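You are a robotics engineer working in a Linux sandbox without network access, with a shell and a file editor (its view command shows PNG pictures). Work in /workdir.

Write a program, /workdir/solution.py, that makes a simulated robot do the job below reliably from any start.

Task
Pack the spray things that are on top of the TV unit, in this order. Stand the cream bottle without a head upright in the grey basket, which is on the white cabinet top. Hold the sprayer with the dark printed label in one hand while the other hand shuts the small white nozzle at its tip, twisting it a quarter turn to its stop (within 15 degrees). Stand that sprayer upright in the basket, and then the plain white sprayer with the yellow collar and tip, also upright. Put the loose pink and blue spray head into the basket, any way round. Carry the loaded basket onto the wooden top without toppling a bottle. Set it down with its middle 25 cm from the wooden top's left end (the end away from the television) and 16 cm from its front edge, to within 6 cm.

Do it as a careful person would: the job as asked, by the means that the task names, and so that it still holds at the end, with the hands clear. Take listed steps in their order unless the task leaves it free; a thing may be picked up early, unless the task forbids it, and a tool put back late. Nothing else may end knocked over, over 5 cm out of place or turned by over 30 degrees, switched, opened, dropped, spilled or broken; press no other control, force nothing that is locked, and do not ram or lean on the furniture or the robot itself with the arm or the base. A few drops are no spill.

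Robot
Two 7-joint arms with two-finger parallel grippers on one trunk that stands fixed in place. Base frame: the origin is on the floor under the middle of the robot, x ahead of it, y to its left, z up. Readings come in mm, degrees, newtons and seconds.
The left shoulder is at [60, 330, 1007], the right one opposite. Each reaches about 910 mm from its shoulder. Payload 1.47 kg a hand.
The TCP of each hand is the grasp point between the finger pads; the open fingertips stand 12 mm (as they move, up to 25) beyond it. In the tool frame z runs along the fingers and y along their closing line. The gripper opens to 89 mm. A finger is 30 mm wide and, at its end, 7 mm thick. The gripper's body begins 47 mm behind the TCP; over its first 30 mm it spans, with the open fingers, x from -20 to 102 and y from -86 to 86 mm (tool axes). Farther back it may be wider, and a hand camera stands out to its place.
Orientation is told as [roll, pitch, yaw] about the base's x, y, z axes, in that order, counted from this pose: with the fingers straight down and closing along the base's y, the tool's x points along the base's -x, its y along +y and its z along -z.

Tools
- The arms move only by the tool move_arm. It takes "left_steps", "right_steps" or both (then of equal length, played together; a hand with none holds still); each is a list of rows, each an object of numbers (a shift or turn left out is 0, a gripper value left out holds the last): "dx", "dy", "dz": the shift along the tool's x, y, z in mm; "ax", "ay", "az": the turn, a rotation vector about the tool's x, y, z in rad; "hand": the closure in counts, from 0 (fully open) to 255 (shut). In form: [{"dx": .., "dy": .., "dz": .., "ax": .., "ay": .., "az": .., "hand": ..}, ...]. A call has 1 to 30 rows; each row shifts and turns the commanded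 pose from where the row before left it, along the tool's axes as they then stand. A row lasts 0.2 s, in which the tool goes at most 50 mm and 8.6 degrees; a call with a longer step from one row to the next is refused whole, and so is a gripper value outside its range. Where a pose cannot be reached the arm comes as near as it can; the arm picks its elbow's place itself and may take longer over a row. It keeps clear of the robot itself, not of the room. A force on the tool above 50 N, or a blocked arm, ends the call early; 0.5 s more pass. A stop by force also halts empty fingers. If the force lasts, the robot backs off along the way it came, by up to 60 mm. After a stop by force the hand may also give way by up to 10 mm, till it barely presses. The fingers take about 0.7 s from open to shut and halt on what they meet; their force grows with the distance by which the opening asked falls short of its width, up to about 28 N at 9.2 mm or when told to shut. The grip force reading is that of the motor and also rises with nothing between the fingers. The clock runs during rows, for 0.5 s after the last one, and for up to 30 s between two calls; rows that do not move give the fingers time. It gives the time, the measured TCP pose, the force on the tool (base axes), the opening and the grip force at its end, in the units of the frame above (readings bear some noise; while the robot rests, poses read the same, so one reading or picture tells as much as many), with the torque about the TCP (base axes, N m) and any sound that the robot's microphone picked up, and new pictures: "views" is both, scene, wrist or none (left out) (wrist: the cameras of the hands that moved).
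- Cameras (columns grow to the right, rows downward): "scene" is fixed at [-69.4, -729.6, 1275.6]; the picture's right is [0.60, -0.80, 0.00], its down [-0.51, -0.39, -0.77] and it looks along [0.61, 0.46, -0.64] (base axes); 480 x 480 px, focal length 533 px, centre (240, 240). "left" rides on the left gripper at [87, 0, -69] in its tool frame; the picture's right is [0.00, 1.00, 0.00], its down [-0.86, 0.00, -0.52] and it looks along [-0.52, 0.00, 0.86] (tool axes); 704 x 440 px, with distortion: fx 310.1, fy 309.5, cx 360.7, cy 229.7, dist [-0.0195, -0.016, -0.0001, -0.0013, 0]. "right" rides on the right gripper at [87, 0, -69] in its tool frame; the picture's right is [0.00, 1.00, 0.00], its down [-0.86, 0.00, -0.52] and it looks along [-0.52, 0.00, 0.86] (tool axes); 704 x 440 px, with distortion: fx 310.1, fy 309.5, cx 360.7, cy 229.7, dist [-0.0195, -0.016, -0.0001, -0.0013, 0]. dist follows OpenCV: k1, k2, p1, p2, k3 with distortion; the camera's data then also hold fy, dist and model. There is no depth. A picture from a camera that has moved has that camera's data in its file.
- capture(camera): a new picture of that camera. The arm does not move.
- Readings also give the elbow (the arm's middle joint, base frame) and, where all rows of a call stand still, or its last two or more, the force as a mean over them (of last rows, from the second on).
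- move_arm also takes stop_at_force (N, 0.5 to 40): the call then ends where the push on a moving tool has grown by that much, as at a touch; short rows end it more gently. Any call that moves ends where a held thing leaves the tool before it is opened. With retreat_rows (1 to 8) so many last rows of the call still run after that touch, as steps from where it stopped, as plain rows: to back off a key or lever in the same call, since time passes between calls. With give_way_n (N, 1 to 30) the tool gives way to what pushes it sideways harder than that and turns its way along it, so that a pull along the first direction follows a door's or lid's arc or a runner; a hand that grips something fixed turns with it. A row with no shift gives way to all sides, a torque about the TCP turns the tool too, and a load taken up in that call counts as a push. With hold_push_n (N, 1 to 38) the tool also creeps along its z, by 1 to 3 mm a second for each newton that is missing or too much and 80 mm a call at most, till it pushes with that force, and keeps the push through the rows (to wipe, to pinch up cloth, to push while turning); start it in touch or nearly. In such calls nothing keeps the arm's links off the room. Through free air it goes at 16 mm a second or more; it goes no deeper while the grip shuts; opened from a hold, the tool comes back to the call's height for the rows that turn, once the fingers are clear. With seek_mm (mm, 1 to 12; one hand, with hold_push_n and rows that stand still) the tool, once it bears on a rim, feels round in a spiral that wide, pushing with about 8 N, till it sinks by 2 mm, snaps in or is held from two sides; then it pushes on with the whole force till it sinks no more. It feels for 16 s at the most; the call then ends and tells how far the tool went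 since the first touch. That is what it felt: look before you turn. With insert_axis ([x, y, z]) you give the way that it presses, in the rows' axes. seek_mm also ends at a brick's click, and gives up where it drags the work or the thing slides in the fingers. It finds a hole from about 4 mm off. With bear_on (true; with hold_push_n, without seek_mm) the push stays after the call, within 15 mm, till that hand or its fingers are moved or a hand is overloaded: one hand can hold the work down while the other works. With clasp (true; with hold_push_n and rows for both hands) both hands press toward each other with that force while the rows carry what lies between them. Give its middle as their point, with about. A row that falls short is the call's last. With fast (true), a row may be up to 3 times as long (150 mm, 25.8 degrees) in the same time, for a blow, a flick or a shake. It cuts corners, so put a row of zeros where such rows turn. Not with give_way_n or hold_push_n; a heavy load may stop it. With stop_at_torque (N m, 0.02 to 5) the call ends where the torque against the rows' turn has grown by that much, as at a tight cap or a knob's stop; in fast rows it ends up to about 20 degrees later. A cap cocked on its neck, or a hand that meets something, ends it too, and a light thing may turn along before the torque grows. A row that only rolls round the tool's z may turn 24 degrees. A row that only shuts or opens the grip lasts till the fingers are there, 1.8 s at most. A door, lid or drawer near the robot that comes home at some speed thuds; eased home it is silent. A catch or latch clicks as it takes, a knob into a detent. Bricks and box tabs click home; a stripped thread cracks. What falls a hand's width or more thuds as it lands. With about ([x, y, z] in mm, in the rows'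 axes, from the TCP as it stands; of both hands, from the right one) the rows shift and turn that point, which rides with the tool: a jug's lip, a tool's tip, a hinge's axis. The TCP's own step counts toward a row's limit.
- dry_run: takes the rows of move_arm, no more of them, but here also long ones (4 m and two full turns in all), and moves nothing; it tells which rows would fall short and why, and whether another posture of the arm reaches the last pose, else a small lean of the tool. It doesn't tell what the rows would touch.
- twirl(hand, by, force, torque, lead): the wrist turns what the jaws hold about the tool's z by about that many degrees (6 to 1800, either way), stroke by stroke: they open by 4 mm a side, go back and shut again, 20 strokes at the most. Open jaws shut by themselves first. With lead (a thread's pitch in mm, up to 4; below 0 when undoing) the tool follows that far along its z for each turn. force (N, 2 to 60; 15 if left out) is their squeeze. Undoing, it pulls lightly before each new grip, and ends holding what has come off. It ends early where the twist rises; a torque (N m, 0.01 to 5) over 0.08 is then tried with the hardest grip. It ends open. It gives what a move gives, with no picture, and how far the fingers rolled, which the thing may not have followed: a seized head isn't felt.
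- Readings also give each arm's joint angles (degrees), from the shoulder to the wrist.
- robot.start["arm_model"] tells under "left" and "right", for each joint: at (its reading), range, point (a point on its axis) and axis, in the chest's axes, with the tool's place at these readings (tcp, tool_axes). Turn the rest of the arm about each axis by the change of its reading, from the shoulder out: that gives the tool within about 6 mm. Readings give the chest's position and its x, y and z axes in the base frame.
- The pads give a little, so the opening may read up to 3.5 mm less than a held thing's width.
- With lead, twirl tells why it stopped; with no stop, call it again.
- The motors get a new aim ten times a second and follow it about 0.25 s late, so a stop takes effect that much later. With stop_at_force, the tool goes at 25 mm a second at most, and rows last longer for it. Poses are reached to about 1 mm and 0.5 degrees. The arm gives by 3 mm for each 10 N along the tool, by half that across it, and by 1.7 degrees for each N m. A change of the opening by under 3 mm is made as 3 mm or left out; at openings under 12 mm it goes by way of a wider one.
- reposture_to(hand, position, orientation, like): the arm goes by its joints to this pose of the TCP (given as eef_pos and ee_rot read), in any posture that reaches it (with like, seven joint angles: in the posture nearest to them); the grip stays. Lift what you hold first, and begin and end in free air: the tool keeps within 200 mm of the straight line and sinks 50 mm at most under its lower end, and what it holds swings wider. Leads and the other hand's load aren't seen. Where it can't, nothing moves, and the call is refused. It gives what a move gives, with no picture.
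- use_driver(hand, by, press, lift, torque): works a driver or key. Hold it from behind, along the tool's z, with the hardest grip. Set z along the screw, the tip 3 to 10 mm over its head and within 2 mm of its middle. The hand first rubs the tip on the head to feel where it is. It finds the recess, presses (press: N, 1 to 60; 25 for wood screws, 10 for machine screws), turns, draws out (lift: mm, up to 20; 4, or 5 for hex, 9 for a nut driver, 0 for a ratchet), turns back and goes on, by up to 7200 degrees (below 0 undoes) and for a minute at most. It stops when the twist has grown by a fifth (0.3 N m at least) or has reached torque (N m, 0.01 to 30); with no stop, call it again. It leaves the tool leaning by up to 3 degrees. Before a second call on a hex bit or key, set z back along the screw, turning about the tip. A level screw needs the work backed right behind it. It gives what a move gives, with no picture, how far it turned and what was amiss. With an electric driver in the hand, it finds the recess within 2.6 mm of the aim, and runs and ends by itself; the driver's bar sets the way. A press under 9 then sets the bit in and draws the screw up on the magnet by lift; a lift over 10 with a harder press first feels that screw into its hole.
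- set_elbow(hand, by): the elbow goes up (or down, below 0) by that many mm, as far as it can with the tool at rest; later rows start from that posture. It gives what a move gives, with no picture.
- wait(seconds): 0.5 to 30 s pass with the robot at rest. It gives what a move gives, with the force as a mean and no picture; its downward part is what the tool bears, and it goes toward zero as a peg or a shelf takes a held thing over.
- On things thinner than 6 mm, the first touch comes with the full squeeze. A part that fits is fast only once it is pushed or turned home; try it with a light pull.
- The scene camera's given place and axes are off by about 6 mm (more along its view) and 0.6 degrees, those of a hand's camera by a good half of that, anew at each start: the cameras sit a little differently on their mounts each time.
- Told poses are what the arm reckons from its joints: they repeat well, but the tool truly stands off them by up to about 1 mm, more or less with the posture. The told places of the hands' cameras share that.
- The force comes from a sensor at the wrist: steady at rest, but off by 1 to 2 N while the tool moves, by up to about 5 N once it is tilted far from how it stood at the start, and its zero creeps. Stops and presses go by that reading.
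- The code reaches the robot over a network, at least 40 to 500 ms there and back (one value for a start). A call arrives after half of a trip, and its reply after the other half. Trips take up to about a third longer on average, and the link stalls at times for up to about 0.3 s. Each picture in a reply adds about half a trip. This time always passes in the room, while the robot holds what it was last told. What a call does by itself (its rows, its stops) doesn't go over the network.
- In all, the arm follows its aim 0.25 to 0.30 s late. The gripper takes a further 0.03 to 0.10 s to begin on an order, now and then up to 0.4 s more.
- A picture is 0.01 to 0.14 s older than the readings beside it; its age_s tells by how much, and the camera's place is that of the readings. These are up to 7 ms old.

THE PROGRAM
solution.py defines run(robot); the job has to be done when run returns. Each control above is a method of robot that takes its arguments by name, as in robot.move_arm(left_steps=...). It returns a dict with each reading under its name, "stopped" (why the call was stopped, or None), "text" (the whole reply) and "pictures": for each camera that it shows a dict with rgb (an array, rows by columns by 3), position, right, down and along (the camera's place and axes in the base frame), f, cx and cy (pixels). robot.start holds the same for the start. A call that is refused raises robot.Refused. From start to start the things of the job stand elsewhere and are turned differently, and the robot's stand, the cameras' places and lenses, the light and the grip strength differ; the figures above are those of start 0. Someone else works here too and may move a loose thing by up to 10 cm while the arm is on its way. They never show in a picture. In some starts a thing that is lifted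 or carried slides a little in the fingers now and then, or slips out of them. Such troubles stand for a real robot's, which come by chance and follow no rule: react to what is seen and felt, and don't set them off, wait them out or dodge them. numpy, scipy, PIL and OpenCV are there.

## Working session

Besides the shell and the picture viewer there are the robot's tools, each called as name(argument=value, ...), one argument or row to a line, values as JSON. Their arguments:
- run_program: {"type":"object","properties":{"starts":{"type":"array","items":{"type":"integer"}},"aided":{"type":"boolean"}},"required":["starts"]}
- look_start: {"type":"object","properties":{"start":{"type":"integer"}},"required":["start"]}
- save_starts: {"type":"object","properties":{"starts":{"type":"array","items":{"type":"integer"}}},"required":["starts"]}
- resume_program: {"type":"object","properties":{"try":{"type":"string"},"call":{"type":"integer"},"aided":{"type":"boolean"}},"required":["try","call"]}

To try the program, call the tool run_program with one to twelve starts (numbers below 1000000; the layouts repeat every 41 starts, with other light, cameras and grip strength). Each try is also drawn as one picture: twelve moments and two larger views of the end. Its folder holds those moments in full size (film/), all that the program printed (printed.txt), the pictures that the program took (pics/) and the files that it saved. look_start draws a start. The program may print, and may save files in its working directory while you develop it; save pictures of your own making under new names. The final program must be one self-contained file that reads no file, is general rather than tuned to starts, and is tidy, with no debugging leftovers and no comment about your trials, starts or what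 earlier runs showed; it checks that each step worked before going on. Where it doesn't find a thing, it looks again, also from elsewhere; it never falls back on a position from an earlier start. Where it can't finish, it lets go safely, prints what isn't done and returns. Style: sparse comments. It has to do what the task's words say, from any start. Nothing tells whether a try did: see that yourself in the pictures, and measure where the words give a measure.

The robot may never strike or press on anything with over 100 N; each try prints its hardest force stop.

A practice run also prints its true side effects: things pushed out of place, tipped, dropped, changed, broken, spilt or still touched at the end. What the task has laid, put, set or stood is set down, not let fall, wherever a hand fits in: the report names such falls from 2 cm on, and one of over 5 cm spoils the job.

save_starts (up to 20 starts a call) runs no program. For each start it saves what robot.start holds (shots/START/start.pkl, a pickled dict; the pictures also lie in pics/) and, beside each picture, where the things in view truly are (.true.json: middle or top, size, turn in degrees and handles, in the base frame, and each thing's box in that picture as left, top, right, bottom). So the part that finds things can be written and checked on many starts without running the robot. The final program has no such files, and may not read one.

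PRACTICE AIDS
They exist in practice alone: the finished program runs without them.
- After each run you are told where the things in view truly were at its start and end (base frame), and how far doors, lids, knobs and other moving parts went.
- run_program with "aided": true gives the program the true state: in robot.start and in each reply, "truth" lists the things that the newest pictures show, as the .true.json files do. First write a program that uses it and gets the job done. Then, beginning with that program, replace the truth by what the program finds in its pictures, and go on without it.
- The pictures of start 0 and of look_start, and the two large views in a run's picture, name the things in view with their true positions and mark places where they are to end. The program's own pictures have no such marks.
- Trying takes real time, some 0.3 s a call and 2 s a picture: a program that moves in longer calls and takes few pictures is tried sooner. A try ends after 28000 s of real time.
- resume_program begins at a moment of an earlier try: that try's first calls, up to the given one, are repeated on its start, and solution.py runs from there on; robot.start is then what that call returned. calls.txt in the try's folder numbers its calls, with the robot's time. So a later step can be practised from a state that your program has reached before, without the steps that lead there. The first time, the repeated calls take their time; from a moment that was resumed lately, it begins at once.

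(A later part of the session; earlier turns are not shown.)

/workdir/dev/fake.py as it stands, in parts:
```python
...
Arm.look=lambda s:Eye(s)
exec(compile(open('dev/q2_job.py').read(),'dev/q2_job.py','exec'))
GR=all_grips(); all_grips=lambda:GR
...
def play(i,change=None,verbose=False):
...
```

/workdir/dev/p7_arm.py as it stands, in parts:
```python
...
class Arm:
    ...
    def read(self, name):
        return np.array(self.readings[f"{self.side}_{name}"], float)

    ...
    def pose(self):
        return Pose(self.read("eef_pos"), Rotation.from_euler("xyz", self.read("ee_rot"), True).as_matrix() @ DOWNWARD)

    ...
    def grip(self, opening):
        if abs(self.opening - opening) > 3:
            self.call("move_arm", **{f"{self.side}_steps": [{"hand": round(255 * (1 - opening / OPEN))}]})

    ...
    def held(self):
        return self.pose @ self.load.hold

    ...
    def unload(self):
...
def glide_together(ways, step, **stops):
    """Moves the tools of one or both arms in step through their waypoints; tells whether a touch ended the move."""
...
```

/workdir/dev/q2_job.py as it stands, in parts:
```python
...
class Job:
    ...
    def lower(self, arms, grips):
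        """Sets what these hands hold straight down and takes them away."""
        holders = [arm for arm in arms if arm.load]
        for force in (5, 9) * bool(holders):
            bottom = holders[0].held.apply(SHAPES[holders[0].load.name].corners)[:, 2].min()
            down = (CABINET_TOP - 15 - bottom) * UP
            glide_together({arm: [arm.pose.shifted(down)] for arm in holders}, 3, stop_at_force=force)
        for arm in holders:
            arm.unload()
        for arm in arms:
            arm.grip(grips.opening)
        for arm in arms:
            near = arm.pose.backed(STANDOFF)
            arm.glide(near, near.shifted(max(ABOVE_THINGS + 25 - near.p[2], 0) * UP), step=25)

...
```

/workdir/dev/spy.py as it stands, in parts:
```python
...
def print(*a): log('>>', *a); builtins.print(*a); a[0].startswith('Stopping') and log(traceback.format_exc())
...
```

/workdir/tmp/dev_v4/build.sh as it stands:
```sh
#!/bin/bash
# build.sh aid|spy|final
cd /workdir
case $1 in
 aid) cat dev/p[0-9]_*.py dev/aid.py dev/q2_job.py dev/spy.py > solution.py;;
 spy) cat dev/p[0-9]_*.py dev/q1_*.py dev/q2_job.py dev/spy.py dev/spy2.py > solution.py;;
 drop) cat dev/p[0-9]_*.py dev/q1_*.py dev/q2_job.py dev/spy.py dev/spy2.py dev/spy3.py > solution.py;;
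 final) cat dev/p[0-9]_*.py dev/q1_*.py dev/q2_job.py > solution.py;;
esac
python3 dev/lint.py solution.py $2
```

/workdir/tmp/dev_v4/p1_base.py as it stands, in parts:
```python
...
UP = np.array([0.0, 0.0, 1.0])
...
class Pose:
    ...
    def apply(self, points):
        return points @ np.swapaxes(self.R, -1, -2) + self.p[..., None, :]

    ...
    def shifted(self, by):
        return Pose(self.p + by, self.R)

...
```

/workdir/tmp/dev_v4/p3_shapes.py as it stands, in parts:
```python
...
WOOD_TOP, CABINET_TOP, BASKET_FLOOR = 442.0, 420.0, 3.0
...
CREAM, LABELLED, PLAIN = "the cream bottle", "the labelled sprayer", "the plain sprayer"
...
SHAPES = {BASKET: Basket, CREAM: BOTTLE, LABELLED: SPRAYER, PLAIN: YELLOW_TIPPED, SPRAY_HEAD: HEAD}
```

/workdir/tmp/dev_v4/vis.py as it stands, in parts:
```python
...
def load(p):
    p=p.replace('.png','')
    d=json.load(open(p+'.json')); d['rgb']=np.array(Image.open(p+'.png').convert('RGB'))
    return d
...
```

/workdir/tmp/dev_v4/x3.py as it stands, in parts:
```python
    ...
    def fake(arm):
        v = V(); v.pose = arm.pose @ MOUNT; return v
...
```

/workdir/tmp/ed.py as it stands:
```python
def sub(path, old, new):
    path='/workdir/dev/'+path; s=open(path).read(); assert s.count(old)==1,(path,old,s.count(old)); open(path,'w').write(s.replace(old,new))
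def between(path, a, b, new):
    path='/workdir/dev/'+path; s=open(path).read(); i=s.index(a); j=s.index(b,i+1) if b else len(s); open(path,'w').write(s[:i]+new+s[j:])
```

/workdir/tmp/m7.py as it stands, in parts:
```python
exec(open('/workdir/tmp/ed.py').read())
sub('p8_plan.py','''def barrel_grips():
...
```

```bash
cd /workdir; cp -r dev tmp/dev_v5; dev/build.sh final -u; wc solution.py; awk 'length>120' solution.py | wc -l; cat dev/p1_base.py dev/p3_shapes.py
```

```text
no such attribute: set()
long lines: []
  2146  12152 104756 solution.py
0
import copy
import functools
import itertools
from dataclasses import dataclass

import cv2
import numpy as np
from scipy import ndimage
from scipy.sparse.csgraph import dijkstra
from scipy.spatial import ConvexHull
from scipy.spatial.distance import cdist
from scipy.spatial.transform import Rotation

UP = np.array([0.0, 0.0, 1.0])
DOWNWARD = np.diag([-1.0, 1.0, -1.0])


class Mishap(Exception):
    """A step went wrong; it may be tried again after a new look."""
    tries = 1


class Missing(Mishap):
    """A whole search was in vain."""
    tries = 6


# ---------------------------------------------------------------- geometry

def unit(v):
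    v = np.asarray(v, float)
    return v / np.maximum(np.linalg.norm(v, axis=-1, keepdims=True), 1e-9)


def norm(v):
    return np.linalg.norm(v, axis=-1)


def turn(axis, degrees):
    vector = unit(axis) * np.radians(np.asarray(degrees, float))[..., None]
    return Rotation.from_rotvec(vector.reshape(-1, 3)).as_matrix().reshape(vector.shape + (3,))


def yawed(degrees):
    return turn(UP, degrees)


def angle_between(a, b):
    return np.degrees(np.arccos(np.clip(np.sum(unit(a) * unit(b), -1), -1, 1)))


def bearing(v):
    return np.degrees(np.arctan2(v[..., 1], v[..., 0]))


def wrap(degrees, period=360):
    return (degrees + period / 2) % period - period / 2


def ramp(values, low, high):
    return np.clip((values - low) / (high - low), 0, 1)


def grid(*ranges):
    return np.stack(np.meshgrid(*ranges, indexing="ij"), -1).reshape(-1, len(ranges)).astype(float)


def lines(*chains, step=4.0):
    """Points along polylines, and beside each the point a millimetre further on."""
    points, ahead = [], []
    for chain in chains:
        for a, b in itertools.pairwise(np.asarray(chain, float)):
            count = max(1, round(norm(b - a) / step))
            points.append(a + (np.arange(count)[:, None] + 0.5) / count * (b - a))
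            ahead.append(points[-1] + unit(b - a))
    return np.concatenate(points), np.concatenate(ahead)


def peaks(rows, scores, apart, count):
    """The best rows that differ from each other by more than apart in some column."""
    found, scores = [], scores.copy()
    while len(found) < count and np.isfinite(scores).any():
        found.append(rows[np.argmax(scores)])
        scores[(np.abs(rows - found[-1]) <= apart).all(1)] = -np.inf
    return np.array(found)


def cheapest(costs, count):
    order = np.argsort(costs)[:count]
    return order[np.isfinite(costs[order])]


def aim(heading, tilt, roll):
    """Tool axes: fingers tilted from straight down toward a heading; at roll 180 the camera is on top."""
    return yawed(heading) @ turn([0, -1, 0], tilt) @ yawed(roll) @ DOWNWARD


@dataclass
class Pose:
    p: np.ndarray
    R: np.ndarray

    def __post_init__(self):
        self.p, self.R = np.asarray(self.p, float), np.asarray(self.R, float)
        batch = np.broadcast_shapes(self.p.shape[:-1], self.R.shape[:-2])
        self.p, self.R = np.broadcast_to(self.p, batch + (3,)), np.broadcast_to(self.R, batch + (3, 3))

    def __matmul__(self, other):
        return Pose(self.p + (self.R @ other.p[..., None])[..., 0], self.R @ other.R)

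    def __getitem__(self, index):
        return Pose(self.p[index], self.R[index])

    def __len__(self):
        return len(self.p)

    @property
    def inverse(self):
        back = np.swapaxes(self.R, -1, -2)
        return Pose(-(back @ self.p[..., None])[..., 0], back)

    @property
    def tilt(self):
        return angle_between(self.R[..., 2], UP)

    def apply(self, points):
        return points @ np.swapaxes(self.R, -1, -2) + self.p[..., None, :]

    def at(self, point):
        return self.p + self.R @ np.asarray(point, float)

    def local(self, points):
        return (points - self.p) @ self.R

    def shifted(self, by):
        return Pose(self.p + by, self.R)

    def backed(self, distance):
        return Pose(self.p - np.asarray(distance)[..., None] * self.R[..., 2], self.R)

    def toward(self, other, share):
        twist = Rotation.from_matrix(self.R.T @ other.R).as_rotvec()
        share = np.asarray(share, float)[..., None]
        return Pose(self.p + share * (other.p - self.p), self.R @ Rotation.from_rotvec(share * twist).as_matrix())

    def gap(self, other):
        return norm(self.p - other.p), np.degrees(Rotation.from_matrix(self.inverse.R @ other.R).magnitude())


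def stack(poses):
    return Pose(np.array([pose.p for pose in poses]), np.array([pose.R for pose in poses]))


def level(rows, height):
    """Upright poses from rows of x, y and yaw."""
    rows = np.asarray(rows, float)
    return Pose(rows * [1, 1, 0] + np.multiply.outer(height, UP), yawed(rows[..., 2]))


# ---------------------------------------------------------------- shapes (mm)

WOOD_TOP, CABINET_TOP, BASKET_FLOOR = 442.0, 420.0, 3.0
WALL, CABINET_FRONT, CABINET_LEFT, CABINET_RIGHT = 315.0, -60.0, 589.0, -591.0
RIM, RIM_HEIGHT, HANDLE_HEIGHT, RIM_CORNER, FLARE = np.array([166.0, 124.0]), 89.0, 107.0, 45.0, 0.24
NOZZLE, NOZZLE_AXIS = np.array([48.5, 0, 203.0]), unit([0.929, 0, 0.37])
MOUNT = Pose([86.7, 0, -69.7], np.array([[0, 1, 0], [-0.856, 0, -0.517], [-0.517, 0, 0.856]]).T)
BODY, COLLAR = 40 * UP, 149 * UP
TUBE = np.array([[-10, 0, 45], [-10, 0, 0], [-12, 0, -30], [-16, 0, -60], [-22, 0, -94.0]])
HEAD_WEIGHT = np.array([0, 0, 68.0])


def rod(start, direction, profile, sides=28):
    """Corners of a round part; the profile lists (distance along it, radius)."""
    direction = unit(direction)
    across = unit(np.cross(direction, [0, 1, 0]))
    spokes = turn(direction, np.arange(sides) * 360 / sides) @ across
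    return np.concatenate([np.asarray(start, float) + s * direction + r * spokes for s, r in profile])


def slab(outline, half):
    return np.array([[x, y, z] for x, z in outline for y in (-half, half)], float)


def thinned(points, cell):
    points = np.random.default_rng(0).permutation(points)
    return points[np.unique(np.round(points / cell), axis=0, return_index=True)[1]]


class Shape:
    """A rigid thing as named convex parts, with its distance field, points of its skin and points inside."""
    CELL = 2.5

    def __init__(self, parts):
        self.names, self.parts = zip(*parts)
        self.corners = np.concatenate(self.parts)
        self.origin = self.corners.min(0) - 12 * self.CELL
        cells = np.ceil((self.corners.max(0) - self.origin) / self.CELL).astype(int) + 13
        centres = self.origin + self.CELL * np.moveaxis(np.indices(cells), 0, -1)
        owner = np.full(cells, "", "U8")
        for name, part in parts:
            near = ((centres > part.min(0) - 1) & (centres < part.max(0) + 1)).all(-1)
            planes = np.unique(ConvexHull(part).equations.round(3), axis=0)
            points = centres[near]
            inside = np.all([points @ plane[:3] + plane[3] < 0.5 for plane in planes], 0)
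            owner[near] = np.where(inside, name, owner[near])
        depth = ndimage.distance_transform_edt(owner != "")
        self.field = (self.CELL * (ndimage.distance_transform_edt(owner == "") - depth)).astype(np.float32)
        self.field -= np.sign(self.field) * self.CELL / 4
        self.skin = thinned(centres[depth == 1], 13)
        self.cores = {name: thinned(centres[(owner == name) & (depth > 1)], 11) for name in self.names}

    def distance(self, points):
        cell = (points - self.origin) / self.CELL
        inner = np.clip(cell, 0, np.array(self.field.shape) - 1)
        return self.field[tuple(np.moveaxis(np.rint(inner).astype(int), -1, 0))] + 0.8 * self.CELL * norm(cell - inner)

    def outline(self, pose, view, step=4.0):
        """Points of the shape that lie on its parts' outlines in a view, each with a point just ahead."""
        hulls, chains = [], []
        for part in self.parts:
            pixels = view.project(pose.apply(part)).astype(np.float32)
            order = cv2.convexHull(pixels, returnPoints=False)[:, 0]
            hulls.append(pixels[order])
            chains.append(part[np.r_[order, order[0]]])
        depths = [norm(pose.at(part.mean(0)) - view.pose.p) for part in self.parts]
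        points, ahead, owners = [], [], []
        for i, chain in enumerate(chains):
            p, a = lines(chain, step=step)
            pixels, keep = view.project(pose.apply(p)), np.ones(len(p), bool)
            for j, hull in enumerate(hulls):
                if j != i and (depths[j] < depths[i] or self.names[j] == self.names[i]):
                    side, offset = unit(np.roll(hull, -1, 0) - hull), pixels[:, None] - hull
                    keep &= (side[:, 0] * offset[..., 1] - side[:, 1] * offset[..., 0]).min(1) < -0.5
            points.append(p[keep])
            ahead.append(a[keep])
            owners += [self.names[i]] * keep.sum()
        return np.concatenate(points), np.concatenate(ahead), np.array(owners)


BOTTLE_PARTS = [("bottle", rod([0, 0, 0], UP, [(0, 42), (3, 45), (66, 45.5), (72, 43), (80, 36), (97, 20)], 40)),
                ("bottle", rod([0, 0, 0], UP, [(97, 19.8), (139, 15.5)], 20))]
BOTTLE = Shape(BOTTLE_PARTS + [("bottle", rod([0, 0, 0], UP, [(139, 11.8), (155, 11.8)], 16))])
SPRAYER_PARTS = BOTTLE_PARTS + [
    ("yellow", rod([0, 0, 0], UP, [(139, 16.5), (157, 16.5), (159, 14.5)], 20)),
    ("head", rod([0, 0, 0], UP, [(159, 10), (170, 10)], 12)),
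    ("head", slab([(-11.5, 170), (-11.5, 183), (0, 191), (14, 180), (11, 170)], 9.5)),
    ("head", slab([(0, 191), (40.5, 208), (45, 196), (14, 180)], 9.5)),
    ("head", slab([(3, 193), (-8, 193), (-19, 189), (-18, 187), (0, 190)], 7.5)),
    ("head", slab([(-19, 189), (-29, 181), (-38, 171), (-36.5, 170), (-18, 187)], 7.5))]
TIP = rod(NOZZLE, NOZZLE_AXIS, [(-6, 7.2), (3.5, 7.2), (6.5, 4.5)], 12)
SPRAYER, YELLOW_TIPPED = (Shape(SPRAYER_PARTS + [(colour, TIP)]) for colour in ("white", "yellow"))
SPRAYER_TOP = Shape(SPRAYER_PARTS[len(BOTTLE_PARTS):] + [("white", TIP)])
HEAD = Shape([
    ("blue", slab([(-28, 74), (-20, 91), (0, 94), (10, 94), (10, 68), (-20, 67)], 11)),
    ("blue", slab([(10, 94), (20, 94), (38, 90), (38, 74), (10, 73)], 10)),
    ("blue", slab([(-22, 89), (-37, 73), (-26, 73)], 8)),
    ("blue", rod([-10, 0, 0], UP, [(57, 10), (68, 10)], 10)),
    ("pink", rod([-10, 0, 0], UP, [(38, 16.5), (55, 16.5), (57, 14)], 14)),
    ("pink", rod([0, 0, 64], [1, 0, 0], [(0, 4), (16, 4)], 6)),
    ("pink", slab([(17, 74), (25, 74), (25, 58), (14, 58)], 5.5)),
    ("pink", slab([(25, 58), (39, 22), (35, 21), (21, 42), (14, 58)], 5.5)),
    ("pink", rod([38, 0, 82], [1, 0, 0], [(0, 7.5), (8, 7.5), (11, 5)], 8))] + [
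    ("tube", rod(a, b - a, [(0, 2.2), (norm(b - a), 2.2)], 6)) for a, b in itertools.pairwise(TUBE)])


def basket_loop(height=RIM_HEIGHT, inset=0.0, step=6.0):
    """Points round the basket's wall at a height, and their level outward normals."""
    radius = RIM_CORNER - FLARE * (RIM_HEIGHT - height) - inset
    angles = np.radians(np.add.outer(np.arange(4) * 90, np.linspace(0, 90, 8)))
    centres = np.array([[1, 1], [-1, 1], [-1, -1], [1, -1]])[:, None] * (RIM - RIM_CORNER)
    loop = (centres + radius * np.stack([np.cos(angles), np.sin(angles)], -1)).reshape(-1, 2)
    loop = np.c_[loop, np.full(len(loop), height)]
    points, ahead = lines(np.r_[loop, loop[:1]], step=step)
    return points, np.cross(ahead - points, UP)


def rim_height(points):
    handle = (np.abs(points[..., 0]) > 120) * np.cos(np.minimum(np.abs(points[..., 1]) / 68, 1) * np.pi / 2) ** 2
    return RIM_HEIGHT + (HANDLE_HEIGHT - RIM_HEIGHT) * handle


def past_rim(points):
    """Level distance of points outside the rim's outline (below 0 inside), in the basket's frame."""
    corner = np.abs(points[..., :2]) - (RIM - RIM_CORNER)
    return norm(np.maximum(corner, 0)) + np.minimum(corner.max(-1), 0) - RIM_CORNER


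class Basket:
    rim, outward = basket_loop(step=15)
    rim[:, 2] = rim_height(rim)
    skin = corners = np.r_[rim, basket_loop(0, 4, step=25)[0]]

    @staticmethod
    def distance(points):
        beyond, height = past_rim(points), np.clip(points[..., 2], 0, rim_height(points) - 3)
        across = beyond + 4 + FLARE * np.maximum(RIM_HEIGHT - height, 0)
        return np.hypot(0.97 * across, points[..., 2] - height) - 3

    @staticmethod
    def outline(_pose, _view, step):
        rim = basket_loop(step=step)[0]
        rim[:, 2] = rim_height(rim)
        return rim, rim + unit(np.roll(rim, -1, 0) - np.roll(rim, 1, 0)), np.full(len(rim), "rim")


CREAM, LABELLED, PLAIN = "the cream bottle", "the labelled sprayer", "the plain sprayer"
SPRAY_HEAD, BASKET = "the pink and blue spray head", "the basket"
BOTTLES = (CREAM, LABELLED, PLAIN)
SHAPES = {BASKET: Basket, CREAM: BOTTLE, LABELLED: SPRAYER, PLAIN: YELLOW_TIPPED, SPRAY_HEAD: HEAD}
```

```bash
cd /workdir; cat dev/p4_view.py dev/p5_find.py dev/p9_things.py
```

```text
# ---------------------------------------------------------------- pictures

def blur(image, sigma):
    return cv2.GaussianBlur(image, (0, 0), sigma)


def above_median(image):
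    return image - np.median(image[::4, ::4])


def slopes(image):
    return cv2.Sobel(image, cv2.CV_32F, 1, 0, scale=1 / 8), cv2.Sobel(image, cv2.CV_32F, 0, 1, scale=1 / 8)


def sample(image, pixels):
    flat = np.clip(pixels.reshape(-1, 2), -9, 2000).astype(np.float32)
    rows = np.resize(flat, (len(flat) // 1000 + 1, 1000, 2))
    values = cv2.remap(image, rows, None, cv2.INTER_LINEAR).reshape((-1,) + image.shape[2:])
    return values[:len(flat)].reshape(pixels.shape[:-1] + image.shape[2:])


class View:
    """A hand camera's picture with its place, and the maps that the fits read."""

    def __init__(self, picture, shift=(0, 0, 0), hidden=()):
        R = Rotation.from_matrix(np.array([picture[k] for k in ("right", "down", "along")]).T).as_matrix()
        self.pose = Pose(np.array(picture["position"]) + R @ np.array(shift, float), R)
        self.focal = np.array([picture["f"], picture.get("fy", picture["f"])])
        self.centre = np.array([picture["cx"], picture["cy"]])
        self.dist = np.array(picture.get("dist", np.zeros(5)), float)
        self.rgb = np.asarray(picture["rgb"])
        self.size = np.array(self.rgb.shape[1::-1])
        self.seen = np.zeros(self.rgb.shape[:2], np.uint8)
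        self.seen[3:-3, 3:-3] = 1
        for part in hidden:
            if (self.pose.local(part)[:, 2] > 15).all():
                cv2.fillConvexPoly(self.seen, cv2.convexHull(self.project(part).astype(np.int32)), 0)
        self.blockers = np.zeros((0, 4))

    def project(self, points):
        return self.pixels(self.pose.local(points))

    def pixels(self, local):
        depth = np.maximum(local[..., 2], 1.0)
        x, y = local[..., 0] / depth, local[..., 1] / depth
        k1, k2, p1, p2, k3 = self.dist
        r = np.minimum(x * x + y * y, 2.6)
        scale = 1 + r * (k1 + r * (k2 + r * k3))
        return np.stack([x * scale + 2 * p1 * x * y + p2 * (r + 2 * x * x),
                         y * scale + p1 * (r + 2 * y * y) + 2 * p2 * x * y], -1) * self.focal + self.centre

    def rays(self, pixels):
        matrix = np.array([[self.focal[0], 0, self.centre[0]], [0, self.focal[1], self.centre[1]], [0, 0, 1]])
        flat = cv2.undistortPoints(np.asarray(pixels, float).reshape(-1, 1, 2), matrix, self.dist)[:, 0]
        return unit(np.c_[flat, np.ones(len(flat))]) @ self.pose.R.T

    def shows(self, points):
        """Whether points lie in the picture, and behind neither the fingers nor the other arm."""
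        way, centres = unit(points - self.pose.p), self.blockers[:, :3] - self.pose.p
        depth = way @ centres.T
        blocked = (norm(centres) ** 2 - depth ** 2 < self.blockers[:, 3] ** 2) & (depth > 0) \
            & (depth < norm(points - self.pose.p)[..., None])
        return (self.read("visible", self.project(points)) > 0.9) & ~blocked.any(-1)

    @functools.lru_cache(maxsize=48)
    def map(self, name, sigma):
        """A blurred map by its name; "x slope" is the direction in which map x rises, longer at clear edges."""
        if sigma:
            return blur(self.map(name, 0), sigma)
        image = getattr(self, "_" + name.split()[0])().astype(np.float32)
        if name.endswith("slope"):
            image = np.dstack(slopes(image))
            image /= norm(image)[..., None] + (0.15 if name == "light slope" else 0.04)
        return image * (self.seen if image.ndim == 2 else self.seen[..., None])

    def read(self, name, pixels, sigma=0):
        return sample(self.map(name, sigma), pixels)

    def edges(self, points, ahead, sigma, hue="rim"):
        """How well edges follow the lines from points to ahead; with a hue, more where it rises on their right."""
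        pixels = self.project(points)
        x, y = np.moveaxis(unit(self.project(ahead) - pixels), -1, 0)
        edge = self.read("edge", pixels, sigma)
        along = edge[..., 0] * (y * y - x * x) - edge[..., 1] * 2 * x * y
        if hue == "rim":
            return along
        slope, trust = self.read(hue + " slope", pixels, sigma), 0.45 if hue in ("pale", "red") else 0.8
        return (1.2 - trust) * along + trust * (slope[..., 1] * x - slope[..., 0] * y)

    def _colours(self):
        return cv2.split(cv2.log(blur(self.rgb.astype(np.float32), 0.8) + 12))

    def _visible(self):
        return self.seen

    def _light(self):
        return above_median(sum(self._colours()) / 3)

    def _warm(self):
        red, _, blue = self._colours()
        return red - blue

    def _texture(self):
        dx, dy = slopes(self._light())
        xx, xy, yy = blur(dx * dx, 3), blur(dx * dy, 3), blur(dy * dy, 3)
        weaker = np.sqrt(np.maximum((xx + yy) / 2 - np.hypot((xx - yy) / 2, xy), 0))
        return ramp(above_median(weaker), 0.002, 0.025)

    def _edge(self):
        red, green, blue = self._colours()
        changes = slopes((red + green + blue) / 3), slopes(0.6 * blur(green - blue, 0.8))
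        a, b = sum(dx * dx - dy * dy for dx, dy in changes), sum(2 * dx * dy for dx, dy in changes)
        strength = np.sqrt(np.hypot(a, b) + 1e-9)
        return np.dstack([a, b]) / (strength * (strength + 0.04))[..., None]

    def _pale(self):
        return above_median(self._colours()[2])

    def _red(self):
        return above_median(self._colours()[0])

    def _yellow(self):
        red, green, blue = self._colours()
        return ramp(green - blue - 2 * np.maximum(red - green, 0), 0.3, 1.0)

    def _pink(self):
        red, green, blue = self._colours()
        return ramp(np.minimum(red - green, blue - green + 0.1), 0.06, 0.26) * ramp(red, 3.7, 4.1)

    def _blue(self):
        red, green, blue = self._colours()
        return ramp(blue - red, 0.33, 0.65) * ramp(green - red, 0.05, 0.2)


def search(score, start, spread, rounds=8, count=160, seed=0):
    """Cross-entropy search for the numbers that score best; score takes rows of them."""
    rng = np.random.default_rng(seed)
    best = mean = np.array(start, float)
    cover = np.diag(np.array(spread, float) ** 2)
    for _ in range(rounds):
        tries = np.r_[[best, mean], rng.multivariate_normal(mean, cover, count)]
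        scores = score(tries)
        elite = tries[np.argsort(-scores)[:count // 7]]
        cover = 0.75 * (elite - mean).T @ (elite - mean) / len(elite) + 0.15 * cover
        best, mean = elite[0], elite.mean(0)
    return best, scores.max()


# ---------------------------------------------------------------- finding things

def mount_error(views):
    """How far a hand's camera sits off its told place, from the open fingers' outline."""
    points, ahead = lines([(16.2, 50.9, 0), (16.2, 50.9, 9.3), (16.2, 46.5, 9.3)], [(13.3, 44, 9.9), (-11.2, 44, 9.9)],
                          [(-13.2, 44, 7.9), (-13.2, 44, -22)], step=1.0)
    mirror = np.array([1, -1, 1])
    points, ahead = MOUNT.local(np.r_[points, ahead * mirror]), MOUNT.local(np.r_[ahead, points * mirror])

    def score(shifts, sigma):
        total = 0
        for view in views:
            pixels = view.pixels(points - shifts[:, None])
            way, rise = unit(view.pixels(ahead - shifts[:, None]) - pixels), view.read("light slope", pixels, sigma)
            total += (rise[..., 1] * way[..., 0] - rise[..., 0] * way[..., 1]).mean(1) / len(views)
        return total

    shift, _ = search(lambda shifts: score(shifts, 3), np.zeros(3), [3] * 3)
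    shift, quality = search(lambda shifts: score(shifts, 0), shift, [0.7] * 3)
    return shift if quality > 0.3 else np.zeros(3)


def in_batches(score, rows, size=2000):
    return np.concatenate([score(rows[i:i + size]) for i in range(0, len(rows), size)])


def find_room(views):
    """The room's frame: on the floor under the wooden top's front left corner."""
    wood = lines([(0, CABINET_RIGHT, WOOD_TOP), (0, 0, WOOD_TOP)], step=15), \
        lines([(0, 0, WOOD_TOP), (WALL, 0, WOOD_TOP)], step=8)
    cabinet = [(0, CABINET_RIGHT), (CABINET_FRONT, CABINET_RIGHT), (CABINET_FRONT, CABINET_LEFT), (WALL, CABINET_LEFT)]
    edges = wood + (lines([(x, y, CABINET_TOP) for x, y in cabinet], step=25),
                    lines([(WALL, 0, WOOD_TOP), (WALL, -550, WOOD_TOP)], step=30))

    def score(rows, sigma):
        poses, total = level(rows, 0), 0
        for view in views:
            for points, ahead in edges:
                total += view.edges(poses.apply(points), poses.apply(ahead), sigma).mean(1)
            for points, ahead in wood:
                out = np.cross(UP, ahead - points) * (5 + 3 * sigma)
                inner, outer = (view.project(poses.apply(points + side * out)) for side in (-1, 1))
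                step = view.read("warm", inner, 1.5) - view.read("warm", outer, 1.5)
                seen = view.read("visible", inner) * view.read("visible", outer)
                total += (np.clip(step / 0.3, -1, 1) * seen).mean(1)
        return total / len(views)

    rows = grid(np.arange(250, 700, 8.0), np.arange(-350, 250, 8.0), [-4, 0, 4])
    starts = peaks(rows, in_batches(lambda part: score(part, 3), rows), [25, 25, 10], 3)
    fits = [search(lambda part: score(part, 2), row, [5, 5, 1.5], count=80) for row in starts]
    row, quality = search(lambda part: score(part, 0), max(fits, key=lambda fit: fit[1])[0], [2, 2, 0.3], count=80)
    return level(row, 0), quality


# ---------------------------------------------------------------- fitting outlines

LEAST_MATCH = {CREAM: 0.33, LABELLED: 0.33, PLAIN: 0.33, SPRAY_HEAD: 0.4, BASKET: 0.4}
LEAST_FALLEN_MATCH = 0.45


def outline_score(scene, name, pose, views, sigma, shape=None):
    """A score for poses near the given one: how well the outlines in sight fall on the pictures' edges."""
    traces, length, plain = [], 0, "red" if scene.over_basket(pose.p) else "pale"
    for view in views:
        points, ahead, owners = (shape or SHAPES[name]).outline(pose, view, 4 + sigma)
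        shown = view.shows(pose.apply(points))
        shown[shown] = ~scene.hides(view.pose.p, pose.apply(points[shown]), (name,))
        hues = np.where(np.isin(owners, ("yellow", "pink", "blue", "rim")), owners, plain)
        weights = 300 / norm(pose.apply(points) - view.pose.p)
        length += shown.sum() * (4 + sigma)
        for hue in np.unique(hues[shown]):
            traces.append((view, hue, *(each[shown & (hues == hue)] for each in (points, ahead, weights))))
    total = 15 + sum(trace[-1].sum() for trace in traces)

    def score(poses):
        return sum((view.edges(poses.apply(points), poses.apply(ahead), sigma, hue) @ weights
                    for view, hue, points, ahead, weights in traces), np.zeros(poses.p.shape[:-1])) / total

    return score, length


def fit(scene, name, pose, views, pivot, spread, sigmas=(3, 1.2, 0), shape=None):
    """The pose that best matches the views, within a spread of shifts (mm) and turns (degrees) of a pivot's frame."""
    start, spread, row = pivot.inverse @ pose, np.array(spread) + 1e-6, np.zeros(6)

    def moved(rows):
        return pivot @ Pose(rows[..., :3], Rotation.from_rotvec(rows[..., 3:], True).as_matrix()) @ start

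    for stage, sigma in enumerate(sigmas):
        score, _ = outline_score(scene, name, moved(row), views, sigma, shape)
        row, _ = search(lambda rows: score(moved(rows)) * (1 + sigma / 2) - 0.004 * norm(rows / spread) ** 2,
                        row, spread / 2 ** stage, rounds=7, count=24 * np.sum(spread > 0.01))
    return moved(row), float(score(moved(row)))


def fit_resting(scene, name, pose, views, reach=8, **options):
    if name == BASKET:
        return fit(scene, name, pose, views, Pose(pose.p, np.eye(3)), [reach, reach, 0, 0, 0, reach / 3], **options)
    if name in BOTTLES and pose.tilt < 1:
        return fit(scene, name, pose, views, Pose(pose.p, np.eye(3)), [reach, reach, 0, 0, 0, reach], **options)
    pivot, rocking = Pose(pose.at(HEAD_WEIGHT), np.eye(3)), max(4, reach / 2)
    return fit(scene, name, pose, views, pivot, [reach, reach, reach / 3, rocking, rocking, reach], **options)


def fit_held(scene, load, tool, views):
    """A thing's pose between the fingers, how well it matches, and by how much better than where it was gripped."""
    name, believed, pads, sigmas = load.name, tool @ load.hold, tool.backed(-10), (6, 2.5, 0.8)
    spread = [6, 2, 6, 8, 12, 8] if name == SPRAY_HEAD else [4, 1.2, 4, 1.5, 6, 3]
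    starts = pads @ Pose(np.zeros(3), turn([0, 1, 0], np.array([0, -2, 2]) * spread[4])) @ pads.inverse @ believed
    if name == SPRAY_HEAD and len(views) > 1:
        # The loose head may also roll about its round tube or collar.
        axis = Pose(believed.local(pads.p) * [load.width < 8, 0, 1] + TUBE[0] * [load.width >= 8, 0, 0], np.eye(3))
        swing, roll = grid(np.arange(-48, 49, 12), np.arange(0, 360, 15)).T
        rolled = believed @ axis @ Pose(np.zeros(3), yawed(roll)) @ axis.inverse
        poses = pads @ Pose(np.zeros(3), turn([0, 1, 0], swing)) @ pads.inverse @ rolled
        scores = head_score(scene, views, centre(name, believed))(poses, 3)
        best = peaks(np.c_[swing, roll, range(len(roll))], scores, [13, 31, FAR], 3)[:, 2].astype(int)
        starts = [believed, *poses[best]]
    fits = [fit(scene, name, start, views, pads, spread, sigmas) for start in starts]
    pose, quality = max(fits, key=lambda each: each[1])
    return pose, quality, quality - fit(scene, name, believed, views, pads, [1, 1, 1, 0.3, 0.3, 0.3], sigmas[1:])[1]


def basket_score(views, poses, sigma):
    """How well the rim, the lattice wall and the plain floor of the basket match at these poses."""
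    rim, ahead, _ = Basket.outline(None, None, 18)
    out = np.cross(ahead - rim, UP)
    lattice, normals = basket_loop(42, 4, step=25)
    floor = grid(np.linspace(-110, 110, 5), [-65, 0, 65], [BASKET_FLOOR])
    total, wall = 0, poses.apply(lattice)
    for view in views:
        total += 2 * view.edges(poses.apply(rim), poses.apply(ahead), sigma).mean(1)
        outer, inner = (view.read("light", view.project(poses.apply(rim + by * out)), 1.5) for by in (9, -9))
        total += 0.5 * np.clip((outer - inner) / 0.25, -1, 1).mean(1)
        facing = ramp(np.sum(unit(wall - view.pose.p) * ((normals - FLARE * UP) @ poses.inverse.R), -1), 0.1, 0.4)
        total += 1.5 * (facing * view.read("texture", view.project(wall))).mean(1)
        total -= view.read("texture", view.project(poses.apply(floor))).mean(1) / 2
    return total


def find_basket(scene, views, spots, yaws):
    """The basket's pose near the best of the given spots and yaws."""
    def posed(rows):
        return level(rows, scene.surface(rows))

    spots = spots[scene.room.local(spots)[:, 0] < WALL - RIM[1] + 15]
    rows = np.c_[np.repeat(spots[:, :2], len(yaws), 0), np.tile(yaws, len(spots))]
    starts = peaks(rows, in_batches(lambda part: basket_score(views, posed(part), 5), rows), [25, 25, 12], 6)
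    fits = [search(lambda part: basket_score(views, posed(part), 2), row, [8, 8, 4], count=70) for row in starts]
    row = max(fits, key=lambda each: each[1])[0]
    if BASKET in scene.poses:
        before = bearing(scene.poses[BASKET].R[:, 0])
        row[2] = before + wrap(row[2] - before, 180)
    return fit_resting(scene, BASKET, posed(row), views, 3, sigmas=(1.2, 0))


def silhouettes(view):
    """A bottle's outline as seen from its +x side, for every 5 degrees between the line of sight and its axis."""
    table = []
    for axes in view.pose.R @ turn([0, 1, 0], np.arange(180, -1, -5)):
        outline = BOTTLE.outline(Pose(view.pose.at([0, 0, 450]) - axes @ BODY, axes), view, 3)[:2]
        table.append(np.array(outline)[:, np.linspace(0, len(outline[0]) - 1, 40).astype(int)])
    return np.stack(table, 1)


def likely_bodies(scene, name, views, spots, fallen, count):
    """Fits of a headless bottle, upright or fallen, where its outline follows the views' edges best."""
    table = silhouettes(views[0])

    def posed(rows):
        axes = yawed(rows[:, 2]) @ turn([0, 1, 0], rows[:, 3])
        return Pose(np.c_[rows[:, :2], scene.ground(rows[:, :3]) + BODY[2] + 6 * fallen] - axes @ BODY, axes)

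    def score(rows):
        poses, total, weight = posed(rows), 0, 0.7
        for view in views:
            eye = poses.inverse.at(view.pose.p) - BODY
            facing = poses @ Pose(np.zeros(3), yawed(bearing(eye)))
            points, ahead = map(facing.apply, table[:, np.rint(angle_between(eye, UP) / 5).astype(int)])
            total += view.edges(points, ahead, 4 if fallen else 2.5).mean(1)
            weight += view.read("visible", view.project(points)).mean(1)
        return total / weight

    attitudes = grid(np.arange(0, 360, 20), [55, 90]) if fallen else np.zeros((1, 2))
    rows = np.c_[np.repeat(spots[:, :2], len(attitudes), 0), np.tile(attitudes, (len(spots), 1))]
    starts = posed(peaks(rows, in_batches(score, rows), [55, 55, 30, FAR], count))
    fits = [fit_resting(scene, name, pose, views, 16 if fallen else 8, shape=BOTTLE) for pose in starts]
    if fallen:
        fits = [(pose, quality) for pose, quality in fits if quality > LEAST_FALLEN_MATCH and pose.tilt > 12]
    return sorted(fits, key=lambda each: -each[1])


def find_body(scene, name, views, spot):
    """A headless bottle near a spot: upright if that matches well, else leaning or lying."""
    spots = spot + grid(*[np.arange(-24, 25, 6)] * 2, [0])
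    best, = likely_bodies(scene, name, views, spots, False, 1)
    if best[1] < LEAST_FALLEN_MATCH:
        fallen = likely_bodies(scene, name, views, spots, True, 3)
        return next((each for each in fallen if each[1] > best[1] + 0.1), best)
    return best


def bottle_bodies(scene, name, views, count):
    """Poses of what may be bottles other than the known ones, the likeliest first."""
    for fallen in (False, True):
        spots = scene.spots(14 if fallen else 8)
        for known in scene.poses.keys() & BOTTLES:
            spots = spots[norm((spots - scene.poses[known].at(BODY))[:, :2]) > 70]
        yield from (pose for pose, quality in likely_bodies(scene, name, views, spots, fallen, count) if quality > 0.2)


def identify(scene, name, views, body):
    """Which bottle two close views show, if they agree. Sprayers have a yellow collar, the plain one a yellow tip."""
    turns = body @ Pose(np.zeros(3), yawed(np.arange(0, 360, 7.5)))
    tops = np.array([outline_score(scene, name, pose, views, 1.5, SPRAYER_TOP)[0](pose) for pose in turns])
    tips = np.array([view.read("yellow", view.project(turns.at(NOZZLE)), 2) for view in views])
    k = np.argmax(tops + 0.15 * tips.min(0))
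    collar = body.apply(rod(COLLAR, UP, [(-5, 14), (5, 14)]))
    signs = sum(view.read("yellow", view.project(collar), 2).max() > 0.4 for view in views) + (tops[k] > 0.2)
    if signs < 2:
        return None if signs else CREAM, body
    if tips[:, k].min() > 0.35 or LABELLED in scene.contents():
        return PLAIN, turns[k]
    white = np.roll(tips, 2 - k, 1)[:, :5].max() < 0.3 and all(view.shows(turns.at(NOZZLE))[k] for view in views)
    return LABELLED if white else None, turns[k]


def pink_spot(scene, views, spots):
    """The spot that looks pinkest, if any looks pink."""
    spots = spots + (scene.ground(spots) + 30 - spots[:, 2])[:, None] * UP
    pinkness = np.zeros(len(spots))
    for view in views:
        pink = np.sqrt(view.read("pink", view.project(spots), 8))
        # A label's print may look pink too, so what lies behind a bottle does not count.
        pinkness[pink > 0.05] += pink[pink > 0.05] * ~scene.hides(view.pose.p, spots[pink > 0.05], (BASKET, *FURNITURE))
    return spots[np.argmax(pinkness)] if pinkness.max() > 0.15 else None


def head_score(scene, views, spot):
    """A score for poses of the loose head near a spot: its colours must cover what shows of them, and no more."""
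    clues = []
    for view in views:
        distance = norm(spot - view.pose.p)
        pixels = grid(np.arange(4, view.size[1], 8), np.arange(4, view.size[0], 8))[:, ::-1]
        points = view.pose.p + distance * view.rays(pixels)
        clear = view.shows(points) & (norm(points - spot) < 190)
        clear[clear] = ~scene.hides(view.pose.p, points[clear], (SPRAY_HEAD, *FURNITURE))
        clear = cv2.resize(clear.reshape(view.size[::-1] // 8).astype(np.float32), view.size)
        for hue, other in (("pink", "blue"), ("blue", "pink")):
            found = np.argwhere(view.map(hue, 0) > 0.8)[:, ::-1].astype(np.float32)
            found = found[norm(found - view.project(spot)) < 75 * view.focal[0] / distance]
            amount = min(1, len(found) * (distance / view.focal[0]) ** 2 / 300)
            clues.append((view, clear, hue, other, found[::len(found) // 24 + 1], amount, distance / view.focal[0]))
    tube = lines(TUBE[1:], step=8)

    def score(poses, sigma):
        total = 0
        for view, clear, hue, other, found, amount, scale in clues:
            pixels = view.project(poses.apply(HEAD.cores[hue])).astype(np.float32)
            own = np.maximum(view.read(hue, pixels, sigma), 0.6 * view.read(other, pixels, sigma))
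            total += (own - (1 - own) * sample(clear, pixels) - 0.5 * own).mean(1) / 2
            if len(found):
                misses = np.sqrt(((pixels[:, None] - found[:, None]) ** 2).sum(-1).min(-1)) * scale
                total -= amount * ramp(misses, 4, 25).mean(1)
        for view in views:
            total += np.maximum(view.edges(poses.apply(tube[0]), poses.apply(tube[1]), 1.5 + sigma), 0).mean(1)
        return total / len(views)

    return score


def find_head(scene, views, spot):
    colours, middle, skin = head_score(scene, views, spot), np.array([5, 0, 66]), padded(HEAD.corners[::5], 0)

    def score(poses, sigma):
        return colours(poses, sigma) - ramp(np.abs(scene.gap(placed(poses, skin), (SPRAY_HEAD,))), 4, 40)

    def posed(rows, axes=np.eye(3)):
        axes = Rotation.from_rotvec(rows[..., 3:], True).as_matrix() @ axes
        return Pose(rows[..., :3] - axes @ middle, axes)

    rng = np.random.default_rng(0)
    rows = np.c_[spot + rng.normal(0, 10, (4000, 3)), Rotation.random(4000, rng).as_rotvec(True)]
    scores = in_batches(lambda part: score(posed(part), 4), rows, 500)
    fits = []
    for row in peaks(rows, scores, [FAR] * 3 + [35] * 3, 10):
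        axes = posed(row).R
        row, value = search(lambda part: score(posed(part, axes), 2), [*row[:3], 0, 0, 0], [9] * 3 + [16] * 3, count=90)
        fits.append((value, posed(row, axes)))
    fits = [fit_resting(scene, SPRAY_HEAD, pose, views, 5) for _, pose in sorted(fits, key=lambda each: -each[0])[:4]]
    return max(fits, key=lambda each: each[1] + score(stack([each[0]]), 0)[0])
```

```bash
cd /workdir; cat > tmp/m9.py <<'E'
exec(open('/workdir/tmp/ed.py').read())
between('q2_job.py','''        holders = [arm for arm in arms if arm.load]
''','''        for arm in arms:
            near = arm.pose.backed''','''        for force in (5, 9):
            holders = [arm for arm in arms if arm.load]
            if holders:
                bottom = holders[0].held.apply(SHAPES[holders[0].load.name].corners)[:, 2].min()
                down = (CABINET_TOP - 15 - bottom) * UP
                with contextlib.suppress(Mishap):
                    glide_together({arm: [arm.pose.shifted(down)] for arm in holders}, 3, stop_at_force=force)
        for arm in arms:
            if arm.load:
                arm.unload()
            arm.grip(grips.opening)
''')
sub('p1_base.py','import copy\n','import contextlib\nimport copy\n')
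E
python3 tmp/m9.py; cat > tmp/n1.py <<'E'
import sys; sys.argv=['x']
exec(open('/workdir/dev/fake.py').read())
def v(job):
    tw=job.twist; n=[0]
    def t(h):
        n[0]+=1
        if n[0]>3: tw(h)
    job.twist=t
play(4,verbose=v); print(GR[LABELLED][0].costs)
E
OMP_NUM_THREADS=1 python3 tmp/n1.py & OMP_NUM_THREADS=1 python3 dev/fake.py 2 13; wait; dev/build.sh final -u; python3 -c "import solution"
```

```text
2 ok bas r c15.0 7,117>89 legs 27 sim 207 cpu 21
Setback: the nozzle is not shut yet, so the sprayer is gripped anew.
4 ok bas l c5.3 162,3>105|bas r c5.3 -159,-6>105 legs 31 sim 290 cpu 22
[1.  0.  0.2 0.5]
Setback: the basket was in the way of the pink and blue spray head.
13 ok bas l c1.6 -68,117>-15|bas r c1.6 14,-117>-15|bas l c4.9 -61,117>0|bas r c4.9 14,-117>0 legs 31 sim 296 cpu 28
no such attribute: set()
long lines: []
```

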